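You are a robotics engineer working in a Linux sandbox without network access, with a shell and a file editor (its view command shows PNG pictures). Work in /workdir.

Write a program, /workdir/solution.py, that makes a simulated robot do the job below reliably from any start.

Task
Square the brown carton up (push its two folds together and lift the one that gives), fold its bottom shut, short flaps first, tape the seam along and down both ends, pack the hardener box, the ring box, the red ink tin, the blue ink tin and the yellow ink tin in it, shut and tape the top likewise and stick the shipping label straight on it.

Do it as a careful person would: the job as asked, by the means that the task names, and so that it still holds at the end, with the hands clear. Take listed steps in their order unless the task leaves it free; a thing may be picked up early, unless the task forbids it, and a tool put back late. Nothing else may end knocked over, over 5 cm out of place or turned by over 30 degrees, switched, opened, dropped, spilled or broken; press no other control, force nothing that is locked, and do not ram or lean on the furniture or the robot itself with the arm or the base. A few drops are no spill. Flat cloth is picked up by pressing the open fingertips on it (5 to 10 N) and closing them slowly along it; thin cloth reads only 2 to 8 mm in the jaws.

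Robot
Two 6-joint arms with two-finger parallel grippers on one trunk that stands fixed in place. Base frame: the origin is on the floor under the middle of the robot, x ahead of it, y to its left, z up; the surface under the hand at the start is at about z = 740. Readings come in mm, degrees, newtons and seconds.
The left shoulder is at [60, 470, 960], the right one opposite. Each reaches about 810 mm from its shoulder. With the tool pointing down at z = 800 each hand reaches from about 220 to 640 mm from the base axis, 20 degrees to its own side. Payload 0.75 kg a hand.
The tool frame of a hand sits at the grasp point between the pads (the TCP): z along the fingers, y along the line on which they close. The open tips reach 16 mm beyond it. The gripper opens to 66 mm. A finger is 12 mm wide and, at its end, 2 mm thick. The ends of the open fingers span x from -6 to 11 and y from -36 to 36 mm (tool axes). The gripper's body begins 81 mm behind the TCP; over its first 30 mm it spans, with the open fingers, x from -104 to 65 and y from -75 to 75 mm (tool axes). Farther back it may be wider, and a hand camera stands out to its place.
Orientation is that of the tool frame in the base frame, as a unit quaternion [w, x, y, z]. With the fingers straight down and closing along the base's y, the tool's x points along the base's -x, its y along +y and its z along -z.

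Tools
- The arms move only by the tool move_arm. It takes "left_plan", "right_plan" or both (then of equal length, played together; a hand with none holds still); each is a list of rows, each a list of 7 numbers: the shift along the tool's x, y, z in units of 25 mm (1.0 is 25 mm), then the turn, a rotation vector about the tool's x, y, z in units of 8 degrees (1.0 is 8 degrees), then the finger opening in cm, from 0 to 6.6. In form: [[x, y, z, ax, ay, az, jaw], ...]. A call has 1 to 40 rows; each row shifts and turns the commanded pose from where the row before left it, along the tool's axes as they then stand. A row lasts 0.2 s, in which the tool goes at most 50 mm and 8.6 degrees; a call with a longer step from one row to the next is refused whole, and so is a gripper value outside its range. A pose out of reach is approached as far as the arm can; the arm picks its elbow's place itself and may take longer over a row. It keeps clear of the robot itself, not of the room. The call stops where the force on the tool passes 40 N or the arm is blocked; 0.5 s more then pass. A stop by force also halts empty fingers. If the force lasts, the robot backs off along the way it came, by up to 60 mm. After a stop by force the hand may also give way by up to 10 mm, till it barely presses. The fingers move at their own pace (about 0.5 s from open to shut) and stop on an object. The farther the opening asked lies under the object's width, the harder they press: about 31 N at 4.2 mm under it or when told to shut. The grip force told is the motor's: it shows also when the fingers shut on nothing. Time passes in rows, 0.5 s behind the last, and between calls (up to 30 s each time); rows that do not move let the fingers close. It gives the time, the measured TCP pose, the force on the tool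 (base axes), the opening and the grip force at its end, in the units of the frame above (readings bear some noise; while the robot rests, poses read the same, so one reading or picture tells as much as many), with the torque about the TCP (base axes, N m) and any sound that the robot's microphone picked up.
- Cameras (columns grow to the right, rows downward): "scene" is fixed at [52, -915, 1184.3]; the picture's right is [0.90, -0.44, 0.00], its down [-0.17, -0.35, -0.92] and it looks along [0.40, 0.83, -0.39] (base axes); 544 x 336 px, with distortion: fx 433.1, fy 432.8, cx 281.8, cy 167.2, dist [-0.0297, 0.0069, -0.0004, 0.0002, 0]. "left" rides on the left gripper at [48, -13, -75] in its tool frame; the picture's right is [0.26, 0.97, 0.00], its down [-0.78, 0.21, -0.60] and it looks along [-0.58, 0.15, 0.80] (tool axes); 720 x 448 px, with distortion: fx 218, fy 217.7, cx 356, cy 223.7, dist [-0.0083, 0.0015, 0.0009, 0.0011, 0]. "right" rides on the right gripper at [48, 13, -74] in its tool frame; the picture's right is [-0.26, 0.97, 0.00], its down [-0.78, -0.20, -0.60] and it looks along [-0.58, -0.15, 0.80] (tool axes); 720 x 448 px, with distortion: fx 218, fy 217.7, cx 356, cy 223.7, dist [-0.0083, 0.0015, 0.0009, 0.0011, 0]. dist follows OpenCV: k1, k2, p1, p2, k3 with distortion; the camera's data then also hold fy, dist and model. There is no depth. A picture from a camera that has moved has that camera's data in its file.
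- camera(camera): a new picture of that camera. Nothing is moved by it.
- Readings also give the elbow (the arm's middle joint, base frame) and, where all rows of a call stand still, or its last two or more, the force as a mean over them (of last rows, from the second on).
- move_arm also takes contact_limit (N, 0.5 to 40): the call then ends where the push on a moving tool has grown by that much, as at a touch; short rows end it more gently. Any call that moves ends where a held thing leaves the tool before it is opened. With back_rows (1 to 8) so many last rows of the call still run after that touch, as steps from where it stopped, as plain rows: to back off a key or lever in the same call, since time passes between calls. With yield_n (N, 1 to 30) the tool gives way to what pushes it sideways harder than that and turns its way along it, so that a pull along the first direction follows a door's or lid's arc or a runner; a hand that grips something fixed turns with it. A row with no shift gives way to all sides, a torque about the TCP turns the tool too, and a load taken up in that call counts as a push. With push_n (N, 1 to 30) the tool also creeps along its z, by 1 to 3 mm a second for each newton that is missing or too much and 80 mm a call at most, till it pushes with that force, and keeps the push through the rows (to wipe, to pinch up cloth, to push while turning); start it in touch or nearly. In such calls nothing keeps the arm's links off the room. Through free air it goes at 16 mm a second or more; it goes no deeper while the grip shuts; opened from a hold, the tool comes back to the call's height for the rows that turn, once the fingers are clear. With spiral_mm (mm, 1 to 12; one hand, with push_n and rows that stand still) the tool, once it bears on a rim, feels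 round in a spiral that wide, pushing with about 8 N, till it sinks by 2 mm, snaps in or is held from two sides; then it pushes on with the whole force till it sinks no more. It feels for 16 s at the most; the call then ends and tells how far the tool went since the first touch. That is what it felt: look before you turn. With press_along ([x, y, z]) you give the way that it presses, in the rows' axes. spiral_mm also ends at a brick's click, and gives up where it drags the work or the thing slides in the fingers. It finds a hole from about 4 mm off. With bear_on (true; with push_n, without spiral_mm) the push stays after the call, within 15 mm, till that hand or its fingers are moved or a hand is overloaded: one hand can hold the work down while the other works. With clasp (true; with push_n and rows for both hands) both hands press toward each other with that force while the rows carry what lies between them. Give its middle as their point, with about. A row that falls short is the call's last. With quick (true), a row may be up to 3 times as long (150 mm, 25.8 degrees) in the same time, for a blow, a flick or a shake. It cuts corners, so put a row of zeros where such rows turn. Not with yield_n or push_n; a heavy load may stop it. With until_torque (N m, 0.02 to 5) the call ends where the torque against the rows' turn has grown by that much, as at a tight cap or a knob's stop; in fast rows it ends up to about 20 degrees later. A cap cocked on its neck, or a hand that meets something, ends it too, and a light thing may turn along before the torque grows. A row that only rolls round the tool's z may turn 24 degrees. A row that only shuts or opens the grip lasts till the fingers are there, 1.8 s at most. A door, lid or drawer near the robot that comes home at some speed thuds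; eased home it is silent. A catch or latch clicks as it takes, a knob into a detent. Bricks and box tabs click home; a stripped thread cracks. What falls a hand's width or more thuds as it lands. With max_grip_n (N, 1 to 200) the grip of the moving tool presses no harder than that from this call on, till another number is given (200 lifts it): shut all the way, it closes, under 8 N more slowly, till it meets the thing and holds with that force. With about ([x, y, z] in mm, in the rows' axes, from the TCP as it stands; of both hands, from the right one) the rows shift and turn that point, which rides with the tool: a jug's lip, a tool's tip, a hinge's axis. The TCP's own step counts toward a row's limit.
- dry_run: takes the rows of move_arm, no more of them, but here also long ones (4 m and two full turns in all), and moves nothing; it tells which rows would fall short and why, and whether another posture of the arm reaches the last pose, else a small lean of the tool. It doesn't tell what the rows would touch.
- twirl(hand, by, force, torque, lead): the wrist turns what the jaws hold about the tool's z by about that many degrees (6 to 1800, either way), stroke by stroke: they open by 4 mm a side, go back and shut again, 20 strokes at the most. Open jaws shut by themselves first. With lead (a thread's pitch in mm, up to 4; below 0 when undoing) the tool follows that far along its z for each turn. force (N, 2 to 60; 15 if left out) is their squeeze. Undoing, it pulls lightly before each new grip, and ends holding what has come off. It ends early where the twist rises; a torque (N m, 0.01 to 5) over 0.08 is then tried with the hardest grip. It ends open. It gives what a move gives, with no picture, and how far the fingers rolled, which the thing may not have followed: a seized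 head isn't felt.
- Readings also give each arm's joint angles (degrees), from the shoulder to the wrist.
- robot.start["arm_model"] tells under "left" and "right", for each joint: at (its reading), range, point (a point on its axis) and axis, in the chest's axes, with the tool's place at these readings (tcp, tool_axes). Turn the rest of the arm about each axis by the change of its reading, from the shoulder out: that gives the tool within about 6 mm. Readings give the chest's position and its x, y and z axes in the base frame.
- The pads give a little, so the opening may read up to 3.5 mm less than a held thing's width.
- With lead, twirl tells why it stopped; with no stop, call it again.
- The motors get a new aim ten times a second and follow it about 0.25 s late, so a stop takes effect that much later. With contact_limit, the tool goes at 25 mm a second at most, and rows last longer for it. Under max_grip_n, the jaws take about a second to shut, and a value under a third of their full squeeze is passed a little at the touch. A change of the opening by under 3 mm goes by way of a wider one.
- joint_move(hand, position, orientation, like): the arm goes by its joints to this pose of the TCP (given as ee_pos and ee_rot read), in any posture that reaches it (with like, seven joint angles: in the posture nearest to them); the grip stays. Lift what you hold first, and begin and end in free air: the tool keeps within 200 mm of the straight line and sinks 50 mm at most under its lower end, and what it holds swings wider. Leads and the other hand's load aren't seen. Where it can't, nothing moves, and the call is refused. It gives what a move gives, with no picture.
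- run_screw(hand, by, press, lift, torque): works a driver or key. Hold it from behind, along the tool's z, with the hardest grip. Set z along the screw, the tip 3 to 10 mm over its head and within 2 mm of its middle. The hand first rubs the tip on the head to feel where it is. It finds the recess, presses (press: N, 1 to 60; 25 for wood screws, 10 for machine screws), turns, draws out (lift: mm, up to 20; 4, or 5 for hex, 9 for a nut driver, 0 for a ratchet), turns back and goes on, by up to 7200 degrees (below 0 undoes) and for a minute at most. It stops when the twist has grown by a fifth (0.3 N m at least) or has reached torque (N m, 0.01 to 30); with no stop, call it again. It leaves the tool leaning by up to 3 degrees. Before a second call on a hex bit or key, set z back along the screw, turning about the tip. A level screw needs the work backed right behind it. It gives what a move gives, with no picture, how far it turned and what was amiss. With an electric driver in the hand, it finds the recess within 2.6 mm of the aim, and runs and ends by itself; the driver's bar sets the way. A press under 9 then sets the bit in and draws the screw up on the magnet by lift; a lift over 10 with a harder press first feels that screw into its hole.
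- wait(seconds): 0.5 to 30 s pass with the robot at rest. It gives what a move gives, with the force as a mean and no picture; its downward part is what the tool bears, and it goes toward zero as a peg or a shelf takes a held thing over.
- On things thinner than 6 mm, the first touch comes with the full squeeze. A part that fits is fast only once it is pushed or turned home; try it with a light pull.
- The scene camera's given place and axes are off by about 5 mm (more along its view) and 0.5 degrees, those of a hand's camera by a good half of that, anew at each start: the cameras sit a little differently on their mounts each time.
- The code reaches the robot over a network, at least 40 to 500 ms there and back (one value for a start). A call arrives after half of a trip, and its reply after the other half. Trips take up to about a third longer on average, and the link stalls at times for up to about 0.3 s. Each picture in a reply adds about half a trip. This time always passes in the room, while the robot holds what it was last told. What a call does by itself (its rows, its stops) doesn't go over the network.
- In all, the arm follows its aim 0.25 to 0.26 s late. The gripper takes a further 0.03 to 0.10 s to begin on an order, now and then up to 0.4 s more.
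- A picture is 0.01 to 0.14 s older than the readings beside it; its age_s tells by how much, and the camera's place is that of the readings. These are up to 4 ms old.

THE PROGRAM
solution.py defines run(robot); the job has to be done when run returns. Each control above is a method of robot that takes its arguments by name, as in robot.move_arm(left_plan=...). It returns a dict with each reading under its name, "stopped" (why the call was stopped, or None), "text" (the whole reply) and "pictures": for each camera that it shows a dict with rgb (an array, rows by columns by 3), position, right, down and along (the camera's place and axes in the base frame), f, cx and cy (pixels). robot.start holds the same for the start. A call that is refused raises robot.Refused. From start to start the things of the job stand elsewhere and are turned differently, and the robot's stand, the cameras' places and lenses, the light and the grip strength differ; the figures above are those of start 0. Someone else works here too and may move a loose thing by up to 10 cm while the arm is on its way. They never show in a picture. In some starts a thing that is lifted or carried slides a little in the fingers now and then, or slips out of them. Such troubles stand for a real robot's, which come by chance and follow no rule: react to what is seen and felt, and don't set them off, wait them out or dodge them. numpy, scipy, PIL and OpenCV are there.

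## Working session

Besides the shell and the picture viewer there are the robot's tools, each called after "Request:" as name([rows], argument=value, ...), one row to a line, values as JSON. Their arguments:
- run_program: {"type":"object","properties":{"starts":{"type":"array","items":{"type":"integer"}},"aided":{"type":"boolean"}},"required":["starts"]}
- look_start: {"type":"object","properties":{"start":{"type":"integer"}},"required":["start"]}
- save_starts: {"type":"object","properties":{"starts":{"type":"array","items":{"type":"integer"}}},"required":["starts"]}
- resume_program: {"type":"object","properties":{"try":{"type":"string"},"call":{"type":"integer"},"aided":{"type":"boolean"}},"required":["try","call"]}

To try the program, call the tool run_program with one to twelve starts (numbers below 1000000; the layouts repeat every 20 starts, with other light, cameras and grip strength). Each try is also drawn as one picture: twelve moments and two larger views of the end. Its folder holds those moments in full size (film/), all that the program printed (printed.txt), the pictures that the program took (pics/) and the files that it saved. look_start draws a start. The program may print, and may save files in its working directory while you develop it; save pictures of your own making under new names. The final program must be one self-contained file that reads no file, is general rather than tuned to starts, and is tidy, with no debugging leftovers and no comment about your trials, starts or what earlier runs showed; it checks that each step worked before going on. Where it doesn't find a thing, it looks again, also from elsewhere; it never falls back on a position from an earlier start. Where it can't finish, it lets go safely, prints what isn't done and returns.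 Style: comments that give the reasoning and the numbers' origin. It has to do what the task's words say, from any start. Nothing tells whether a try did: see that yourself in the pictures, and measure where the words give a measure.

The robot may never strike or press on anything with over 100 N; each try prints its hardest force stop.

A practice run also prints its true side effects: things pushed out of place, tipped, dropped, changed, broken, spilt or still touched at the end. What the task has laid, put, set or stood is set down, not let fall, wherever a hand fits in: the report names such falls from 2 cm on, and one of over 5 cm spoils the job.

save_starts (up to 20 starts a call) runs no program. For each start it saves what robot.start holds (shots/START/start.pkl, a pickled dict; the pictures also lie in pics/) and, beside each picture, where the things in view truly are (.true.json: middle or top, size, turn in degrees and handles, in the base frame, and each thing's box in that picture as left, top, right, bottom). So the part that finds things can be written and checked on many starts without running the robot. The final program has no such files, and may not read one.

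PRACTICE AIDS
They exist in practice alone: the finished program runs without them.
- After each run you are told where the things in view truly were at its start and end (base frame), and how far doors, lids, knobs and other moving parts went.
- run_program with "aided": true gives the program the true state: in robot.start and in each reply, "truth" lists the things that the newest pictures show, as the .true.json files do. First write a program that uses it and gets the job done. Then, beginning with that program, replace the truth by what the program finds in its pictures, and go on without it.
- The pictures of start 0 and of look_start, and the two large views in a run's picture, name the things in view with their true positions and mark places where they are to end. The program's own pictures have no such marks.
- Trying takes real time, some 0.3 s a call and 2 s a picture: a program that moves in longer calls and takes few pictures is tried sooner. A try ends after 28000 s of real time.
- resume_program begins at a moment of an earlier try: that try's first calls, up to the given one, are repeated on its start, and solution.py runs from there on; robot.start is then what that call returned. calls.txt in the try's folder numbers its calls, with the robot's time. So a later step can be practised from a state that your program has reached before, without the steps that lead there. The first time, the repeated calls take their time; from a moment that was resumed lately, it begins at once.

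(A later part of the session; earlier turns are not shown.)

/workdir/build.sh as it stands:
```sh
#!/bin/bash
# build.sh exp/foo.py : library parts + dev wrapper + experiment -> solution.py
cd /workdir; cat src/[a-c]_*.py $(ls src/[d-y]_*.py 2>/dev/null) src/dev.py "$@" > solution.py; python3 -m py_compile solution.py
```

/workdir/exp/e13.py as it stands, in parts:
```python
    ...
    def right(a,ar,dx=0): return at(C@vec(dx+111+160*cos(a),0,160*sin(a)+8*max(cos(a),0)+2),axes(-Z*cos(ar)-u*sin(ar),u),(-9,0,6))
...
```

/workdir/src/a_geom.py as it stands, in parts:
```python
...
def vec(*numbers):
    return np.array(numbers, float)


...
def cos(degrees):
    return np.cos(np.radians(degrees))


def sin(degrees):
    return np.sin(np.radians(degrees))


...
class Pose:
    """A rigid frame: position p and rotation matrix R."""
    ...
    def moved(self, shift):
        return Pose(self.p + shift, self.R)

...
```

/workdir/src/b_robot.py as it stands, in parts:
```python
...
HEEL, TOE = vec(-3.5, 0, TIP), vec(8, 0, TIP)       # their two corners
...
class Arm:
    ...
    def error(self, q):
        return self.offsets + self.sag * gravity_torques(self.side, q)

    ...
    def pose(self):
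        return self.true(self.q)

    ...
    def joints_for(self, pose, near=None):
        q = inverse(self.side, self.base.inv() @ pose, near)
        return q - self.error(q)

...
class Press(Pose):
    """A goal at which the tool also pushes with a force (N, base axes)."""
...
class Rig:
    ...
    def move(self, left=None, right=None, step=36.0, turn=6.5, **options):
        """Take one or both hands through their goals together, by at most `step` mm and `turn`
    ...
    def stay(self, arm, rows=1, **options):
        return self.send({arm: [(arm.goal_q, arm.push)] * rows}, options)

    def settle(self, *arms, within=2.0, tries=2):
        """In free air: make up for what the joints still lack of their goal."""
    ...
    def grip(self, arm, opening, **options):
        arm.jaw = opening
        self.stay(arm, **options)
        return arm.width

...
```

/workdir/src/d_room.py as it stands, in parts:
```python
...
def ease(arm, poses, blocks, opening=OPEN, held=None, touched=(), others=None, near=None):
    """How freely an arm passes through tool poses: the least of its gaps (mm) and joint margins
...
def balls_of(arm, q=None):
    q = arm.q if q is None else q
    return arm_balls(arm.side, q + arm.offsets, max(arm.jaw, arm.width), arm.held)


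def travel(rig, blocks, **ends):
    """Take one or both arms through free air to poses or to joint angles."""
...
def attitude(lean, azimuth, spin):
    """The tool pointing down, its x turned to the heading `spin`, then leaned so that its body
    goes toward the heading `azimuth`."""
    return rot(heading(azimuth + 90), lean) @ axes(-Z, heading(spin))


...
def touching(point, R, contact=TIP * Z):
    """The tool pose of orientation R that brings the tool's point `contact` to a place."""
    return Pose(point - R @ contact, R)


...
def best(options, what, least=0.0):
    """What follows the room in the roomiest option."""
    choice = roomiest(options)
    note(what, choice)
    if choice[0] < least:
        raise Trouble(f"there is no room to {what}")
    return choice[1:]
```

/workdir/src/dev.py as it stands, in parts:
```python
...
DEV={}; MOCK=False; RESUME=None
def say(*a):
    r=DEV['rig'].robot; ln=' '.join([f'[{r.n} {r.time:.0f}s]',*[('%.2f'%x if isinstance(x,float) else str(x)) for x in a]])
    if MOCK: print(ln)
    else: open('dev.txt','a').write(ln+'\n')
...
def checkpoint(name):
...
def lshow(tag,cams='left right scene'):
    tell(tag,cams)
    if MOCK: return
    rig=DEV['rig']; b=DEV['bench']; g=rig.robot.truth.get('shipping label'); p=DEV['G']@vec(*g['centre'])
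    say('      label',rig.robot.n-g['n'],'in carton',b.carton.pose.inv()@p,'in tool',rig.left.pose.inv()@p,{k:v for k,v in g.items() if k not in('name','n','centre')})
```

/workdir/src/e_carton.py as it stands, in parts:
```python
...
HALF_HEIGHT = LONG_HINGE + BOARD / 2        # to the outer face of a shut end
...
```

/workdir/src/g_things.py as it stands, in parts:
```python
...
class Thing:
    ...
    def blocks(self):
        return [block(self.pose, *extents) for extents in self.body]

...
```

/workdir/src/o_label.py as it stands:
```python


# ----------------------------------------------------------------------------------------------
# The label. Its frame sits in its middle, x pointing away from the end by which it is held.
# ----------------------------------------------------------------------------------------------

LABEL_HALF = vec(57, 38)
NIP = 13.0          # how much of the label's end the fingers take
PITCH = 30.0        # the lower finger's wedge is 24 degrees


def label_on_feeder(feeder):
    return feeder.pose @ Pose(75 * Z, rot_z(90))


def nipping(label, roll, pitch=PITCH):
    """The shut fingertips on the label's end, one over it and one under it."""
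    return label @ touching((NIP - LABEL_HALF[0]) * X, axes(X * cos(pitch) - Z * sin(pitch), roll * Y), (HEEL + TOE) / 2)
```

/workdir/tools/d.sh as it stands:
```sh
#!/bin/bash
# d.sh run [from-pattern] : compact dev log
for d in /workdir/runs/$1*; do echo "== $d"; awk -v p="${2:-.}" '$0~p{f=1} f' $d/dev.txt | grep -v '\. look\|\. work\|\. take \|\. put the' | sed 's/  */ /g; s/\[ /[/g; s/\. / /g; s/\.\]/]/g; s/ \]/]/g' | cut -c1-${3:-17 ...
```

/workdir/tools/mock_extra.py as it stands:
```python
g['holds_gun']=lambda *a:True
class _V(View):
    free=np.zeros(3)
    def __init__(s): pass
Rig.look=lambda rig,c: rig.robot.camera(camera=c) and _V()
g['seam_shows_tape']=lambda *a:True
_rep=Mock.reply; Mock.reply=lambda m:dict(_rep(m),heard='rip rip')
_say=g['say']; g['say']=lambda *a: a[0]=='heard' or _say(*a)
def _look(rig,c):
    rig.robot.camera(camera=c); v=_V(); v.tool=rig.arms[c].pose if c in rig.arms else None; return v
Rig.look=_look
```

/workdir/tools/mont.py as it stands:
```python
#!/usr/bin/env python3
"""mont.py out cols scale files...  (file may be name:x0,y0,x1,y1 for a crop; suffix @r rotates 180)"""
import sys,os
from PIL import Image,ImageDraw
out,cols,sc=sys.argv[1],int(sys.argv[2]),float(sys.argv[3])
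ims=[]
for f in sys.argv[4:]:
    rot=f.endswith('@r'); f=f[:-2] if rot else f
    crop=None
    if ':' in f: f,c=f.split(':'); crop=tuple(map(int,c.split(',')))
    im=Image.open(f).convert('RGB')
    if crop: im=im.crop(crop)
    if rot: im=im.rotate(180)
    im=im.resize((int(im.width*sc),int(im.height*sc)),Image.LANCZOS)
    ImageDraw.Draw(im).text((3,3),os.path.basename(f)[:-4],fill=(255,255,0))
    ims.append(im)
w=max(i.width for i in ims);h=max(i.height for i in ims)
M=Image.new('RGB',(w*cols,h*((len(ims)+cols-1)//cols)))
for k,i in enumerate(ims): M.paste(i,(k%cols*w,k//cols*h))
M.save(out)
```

View /workdir/tmp/m.png

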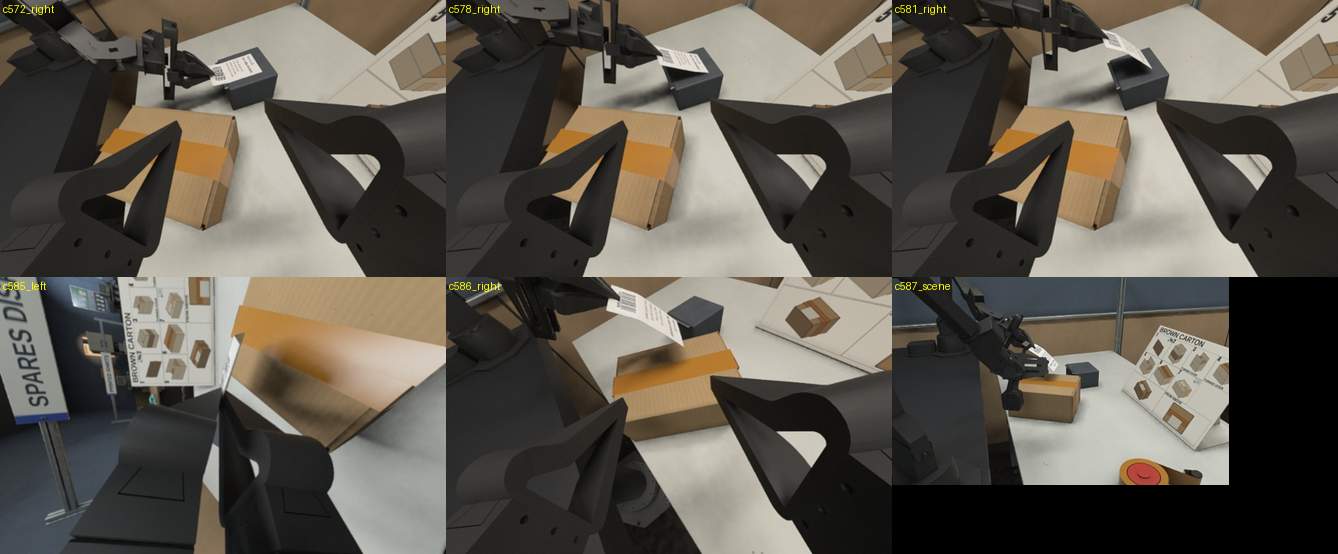

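```bash
cd /workdir && cat >> src/o_label.py <<'E'


def hanging(pitch, droop=0.0):
    """Points along the held label's middle line, from the fingertips on, with x level along it.
    Its own weight bends it like a beam: by 23 degrees at its end, were it level."""
    parts = (np.arange(5) + 0.5) / 5
    slopes = pitch + (23 * cos(pitch + 14) + droop) * (1 - (1 - parts) ** 3)
    steps = np.column_stack([cos(slopes), 0 * slopes, -sin(slopes)]) * (2 * LABEL_HALF[0] - NIP) / 5
    return np.vstack([np.zeros(3), np.cumsum(steps, axis=0)])
E
cat > exp/p7.py <<'E'

RESUME='057_start14/ck_hover.pkl'
def main(bench):
    rig=bench.rig; arm=rig.left; c=bench.carton; roll=DEV['roll']; right=rig.right
    T=c.pose@Pose((0,41,HALF_HEIGHT))
    def held(pitch,tips): return nipping(T,roll,pitch).moved(T.R@(tips-(NIP-57)*X))
    land=57*X-hanging(12)[-1]; low=vec(57-100,0,14); say(land)
    def dab(x,h,R): return T@touching(vec(x,0,h),R,HEEL)
    others=balls_of(arm,arm.joints_for(held(20,low),arm.q))
    R,q=best([(lambda r:(min(r[0],20)-lean/10,R,r[1]))(ease(right,[dab(40,90,R),dab(52,0,R)],bench.blocks(c),44,others=others)) for lean in (10,20,30) for az in (0,180) for R in [attitude(lean,az,az)]],'dab')
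    rig.move(left=held(12,land+14*Z),step=10); rig.settle(arm,within=1); lshow('above','right')
    rig.grip(right,44); travel(rig,bench.blocks(),right=q-right.error(q)); lshow('above','right')
    rig.move(left=[held(12,land),held(15,vec(57-95.5,0,32))],step=3); lshow('land','right scene')
    rig.move(left=held(20,low),step=3); lshow('low'); checkpoint('low')
    rig.move(right=dab(40,15,R),step=15); rig.settle(right); rig.move(right=[dab(40,2,R),Press(dab(40,0,R),-6*Z)],step=4); lshow('pressed','left')
    arm.jaw=10; rig.move(left=held(20,low+4*Z)); rig.stay(arm,2); lshow('opened','left right')
    rig.move(left=held(20,low+4*Z-30*X),step=3); lshow('back','left right')
    rig.move(left=held(20,low+60*Z-100*X+100*Y),step=20); checkpoint('off')
    rig.move(right=[g for x in np.linspace(50,-50,9) for g in (dab(x+6,14,R),dab(x,6,R),Press(dab(x,0,R),-6*Z),Press(dab(x,0,R),-6*Z),dab(x,3,R))]+[dab(-50,90,R)],step=8); lshow('dabbed')
E
./build.sh exp/p7.py;  python3 tools/mock.py 14 | tail -9
```

```text
[588 0s] Traceback (most recent call last):
  File "/workdir/solution.py", line 2327, in run
  File "/workdir/solution.py", line 2359, in main
  File "<string>", line 8, in <lambda>
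ValueError: The truth value of an array with more than one element is ambiguous. Use a.any() or a.all()

14 mock: robot time 0 s, 0 calls, 0 pics, cpu 0.0 s
```

```bash
cd /workdir && sed -i "s/say(land)/say('land',land)/" exp/p7.py; ./build.sh exp/p7.py;  python3 tools/mock.py 14 | tail -9
```

```text
[588 0s] land [-32.1   0.   46.6]
[588 0s]  . dab 11.18 [[-1.  0.  0.]
 [ 0.  1. -0.]
 [-0. -0. -1.]] [ 55.  50.  34. -20.  93.  82.]
[594 18s] CHECKPOINT low wall=0
[600 29s] CHECKPOINT off wall=0
14 mock: robot time 50 s, 15 calls, 0 pics, cpu 0.3 s
```

Request:
resume_program(try="057_start14", call=588, aided=true)

```text
start 14: the program ran to its end; ended at 938 s after 35 calls; force stops 0; side effects: none; picture: runs/058_start14/film.png
truly, at the start (base frame, mm): brown carton middle [430.0, -120.0, 742.0], turned -90.0 degrees; hardener box middle [532.0, 246.0, 756.0], turned 84.0 degrees; brown carton inside top [385.0, -120.0, 823.0], turned -90.0 degrees; ring box middle [452.0, 120.0, 752.0], turned -109.0 degrees; ink tin middle [364.0, 134.0, 760.0], turned 41.0 degrees; ink tin middle [356.0, 317.0, 760.0], turned -73.0 degrees; ink tin middle [320.0, 224.0, 760.0], turned -2.0 degrees; shipping label middle [570.0, 110.0, 815.0], turned -90.0 degrees; brown carton left bottom flap middle [343.0, -90.0, 748.0], turned to 0.0 degrees (shut 90.0, open 0.0); brown carton front bottom flap middle [339.0, -120.0, 742.0], turned to 0.0 degrees (shut 90.0, open 0.0); brown carton left wall middle [430.0, -90.0, 748.0], turned to 2.0 degrees (shut 90.0, open 0.0); brown carton back bottom flap middle [339.0, -280.0, 751.0], turned to 0.0 degrees (shut 90.0, open 0.0); label feeder middle [596.0, 110.0, 777.0], turned -90.0 degrees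; brown carton left top flap middle [517.0, -90.0, 748.0], turned to 0.0 degrees (shut 90.0, open 0.0); brown carton back wall middle [430.0, -280.0, 751.0], turned to 178.0 degrees (shut 90.0, open 0.0); brown carton front top flap middle [521.0, -120.0, 742.0], turned to 0.0 degrees (shut 90.0, open 0.0)
truly, at the end (base frame, mm): brown carton middle [354.0, -131.0, 792.0], turned 151.0 degrees; shipping label middle [413.0, -23.0, 845.0], turned -119.0 degrees; brown carton back top flap middle [415.0, -24.0, 843.0], turned to 90.3 degrees (shut 90.0, open 0.0); brown carton right top flap middle [332.0, -25.0, 835.0], turned to 95.3 degrees (shut 90.0, open 0.0); brown carton front top flap middle [373.0, -95.0, 843.0], turned to 90.3 degrees (shut 90.0, open 0.0); brown carton left top flap middle [457.0, -94.0, 839.0], turned to 90.1 degrees (shut 90.0, open 0.0); brown carton right wall middle [297.0, -5.0, 792.0], turned to 90.6 degrees (shut 90.0, open 0.0); brown carton back wall middle [435.0, 11.0, 792.0], turned to 89.4 degrees (shut 90.0, open 0.0); brown carton back bottom flap middle [415.0, -24.0, 742.0], turned to 90.0 degrees (shut 90.0, open 0.0); brown carton front bottom flap middle [373.0, -95.0, 742.0], turned to 90.0 degrees (shut 90.0, open 0.0); brown carton left wall middle [492.0, -114.0, 792.0], turned to 90.6 degrees (shut 90.0, open 0.0); label feeder middle [596.0, 110.0, 777.0], turned -90.0 degrees
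truly, parts that move: brown carton left bottom flap turns from 90 (shut) to 0 (open) degrees: 0 at the start, 0 to 0 on the way, 0 at the end; brown carton front bottom flap turns from 90 (shut) to 0 (open) degrees: 0 at the start, 0 to 90 on the way, 90 at the end; brown carton left wall turns from 90 (shut) to 0 (open) degrees: 2 at the start, 2 to 90.6 on the way, 90.6 at the end; brown carton back bottom flap turns from 90 (shut) to 0 (open) degrees: 0 at the start, 0 to 90 on the way, 90 at the end; brown carton left top flap turns from 90 (shut) to 0 (open) degrees: 0 at the start, 0 to 91.2 on the way, 90.1 at the end; brown carton back wall turns from 90 (shut) to 0 (open) degrees: 178 at the start, 89.4 to 178 on the way, 89.4 at the end; brown carton front top flap turns from 90 (shut) to 0 (open) degrees: 0 at the start, 0 to 90.3 on the way, 90.3 at the end; brown carton right wall turns from 90 (shut) to 0 (open) degrees: 90.6 at the start, 90.6 to 90.6 on the way, 90.6 at the end
```

```bash
cd /workdir && tools/d.sh 058 . 220| sed "s/W 91.*//; s/'size': .76.0, 114.0, 0.0.,//"; ls runs/058_start14/*.png | xargs -n1 basename | tr '\n' ' '
```

```text
== /workdir/runs/058_start14
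[588 884s] land [-32.1 0 46.6]
[588 884s]  dab 11.18 [[-1 0 0]
 [0 1 -0]
 [-0 -0 -1]] [55 50 34 -20 93 82]
[592 888s] above: L err[0 -0.6 -0] F[2 -2 -1] w0 R err[1.6 -2.2 5] F[2 2 -2] w66 | C[397 -59 792] y151.3 
[592 888s] label 0 in carton [5.7 39.3 93.8] in tool [3.6 11.1 56.5] { 'yaw': -120.0, 'tilt': 27, 'foot_top_z': [863.0, 909.0]}
[596 899s] above: L err[-0.8 -0.3 0.1] F[2 -2 -2] w0 R err[9.4 -6.8 4.2] F[-3 -7 -2] w44 | C[397 -59 792] y151.3 
[596 899s] label 0 in carton [4.8 38.8 93.8] in tool [3.9 11.3 56.5] { 'yaw': -120.0, 'tilt': 27, 'foot_top_z': [863.0, 909.0]}
[599 901s] land: L err[-0.1 0.9 -1] F[-0 -0 2] w0 R err[9.3 -6.6 2.5] F[-5 -5 -2] w44 | C[397 -59 792] y151.3 
[599 901s] label 0 in carton [1.6 40.4 69.8] in tool [3.7 2.8 58.7] { 'yaw': -120.0, 'tilt': 20, 'foot_top_z': [844.0, 880.0]}
[603 903s] low: L err[-0.2 1.7 -0.1] F[-2 5 2] w0 R err[9.3 -6.4 2.5] F[-4 -6 -0] w44 | C[397 -59 792] y151.3 
[603 903s] label 0 in carton [-1.1 41.2 61.8] in tool [3.9 -10.1 57.8] { 'yaw': -119.0, 'tilt': 6, 'foot_top_z': [844.0, 863.0]}
[604 904s] CHECKPOINT low wall=35
[609 910s] pressed: L err[0.5 0.9 -0.2] F[-0 3 2] w0 R err[2.2 -0.7 2.6] F[1 2 12] w44 | C[397 -59 792] y151.3 
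[609 910s] label 0 in carton [-1.1 41.2 61.8] in tool [3.5 -9.8 56.8] { 'yaw': -119.0, 'tilt': 9, 'foot_top_z': [844.0, 863.0]}
[613 912s] opened: L err[1.8 1.6 -0.6] F[1 -2 -3] w10 R err[2 -0.6 2.5] F[1 2 12] w44 | C[397 -59 792] y151.3 
[613 912s] label 0 in carton [-1.1 41.2 61.8] in tool [5 -6.7 57.2] { 'yaw': -119.0, 'tilt': 5, 'foot_top_z': [844.0, 863.0]}
[616 915s] back: L err[-0.3 0.4 -1.4] F[2 -4 -4] w10 R err[2 -0.6 2.5] F[2 1 12] w44 | C[397 -59 792] y151.3 
[616 915s] label 0 in carton [-2 40.7 54.8] in tool [3.3 -11.1 88] { 'yaw': -119.0, 'tilt': 5, 'foot_top_z': [844.0, 849.0]}
[617 917s] CHECKPOINT off wall=65
[623 938s] dabbed: L err[-0.4 1.1 2.6] F[-0 -1 -1] w10 R err[2.9 -0.1 1.8] F[-4 -9 -2] w44 | C[397 -59 792] y151.3 
[623 938s] label 0 in carton [-2 40.7 52.8] in tool [102.7 24.8 175.5] { 'yaw': -119.0, 'tilt': 0, 'foot_top_z': [844.0, 845.0]}
c592_right.png c596_right.png c598_right.png c599_scene.png c601_left.png c602_right.png c603_scene.png c609_left.png c612_left.png c613_right.png c615_left.png c616_right.png c621_left.png c622_right.png c623_scene.png film.png 
```

```bash
cd /workdir; R=runs/058_start14; python3 tools/mont.py tmp/m.png 3 0.62 $R/c592_right.png $R/c596_right.png $R/c616_right.png $R/c621_left.png $R/c622_right.png $R/c623_scene.png; ls $R/film | tail -3; python3 -c "
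import cv2; im=cv2.imread('$R/film.png'); print(im.shape); cv2.imwrite('tmp/m2.png', im[int(im.shape[0]*0.58):])"
```

```text
09_938s.png
10_938s.png
11_938s.png
(1000, 1280, 3)
```

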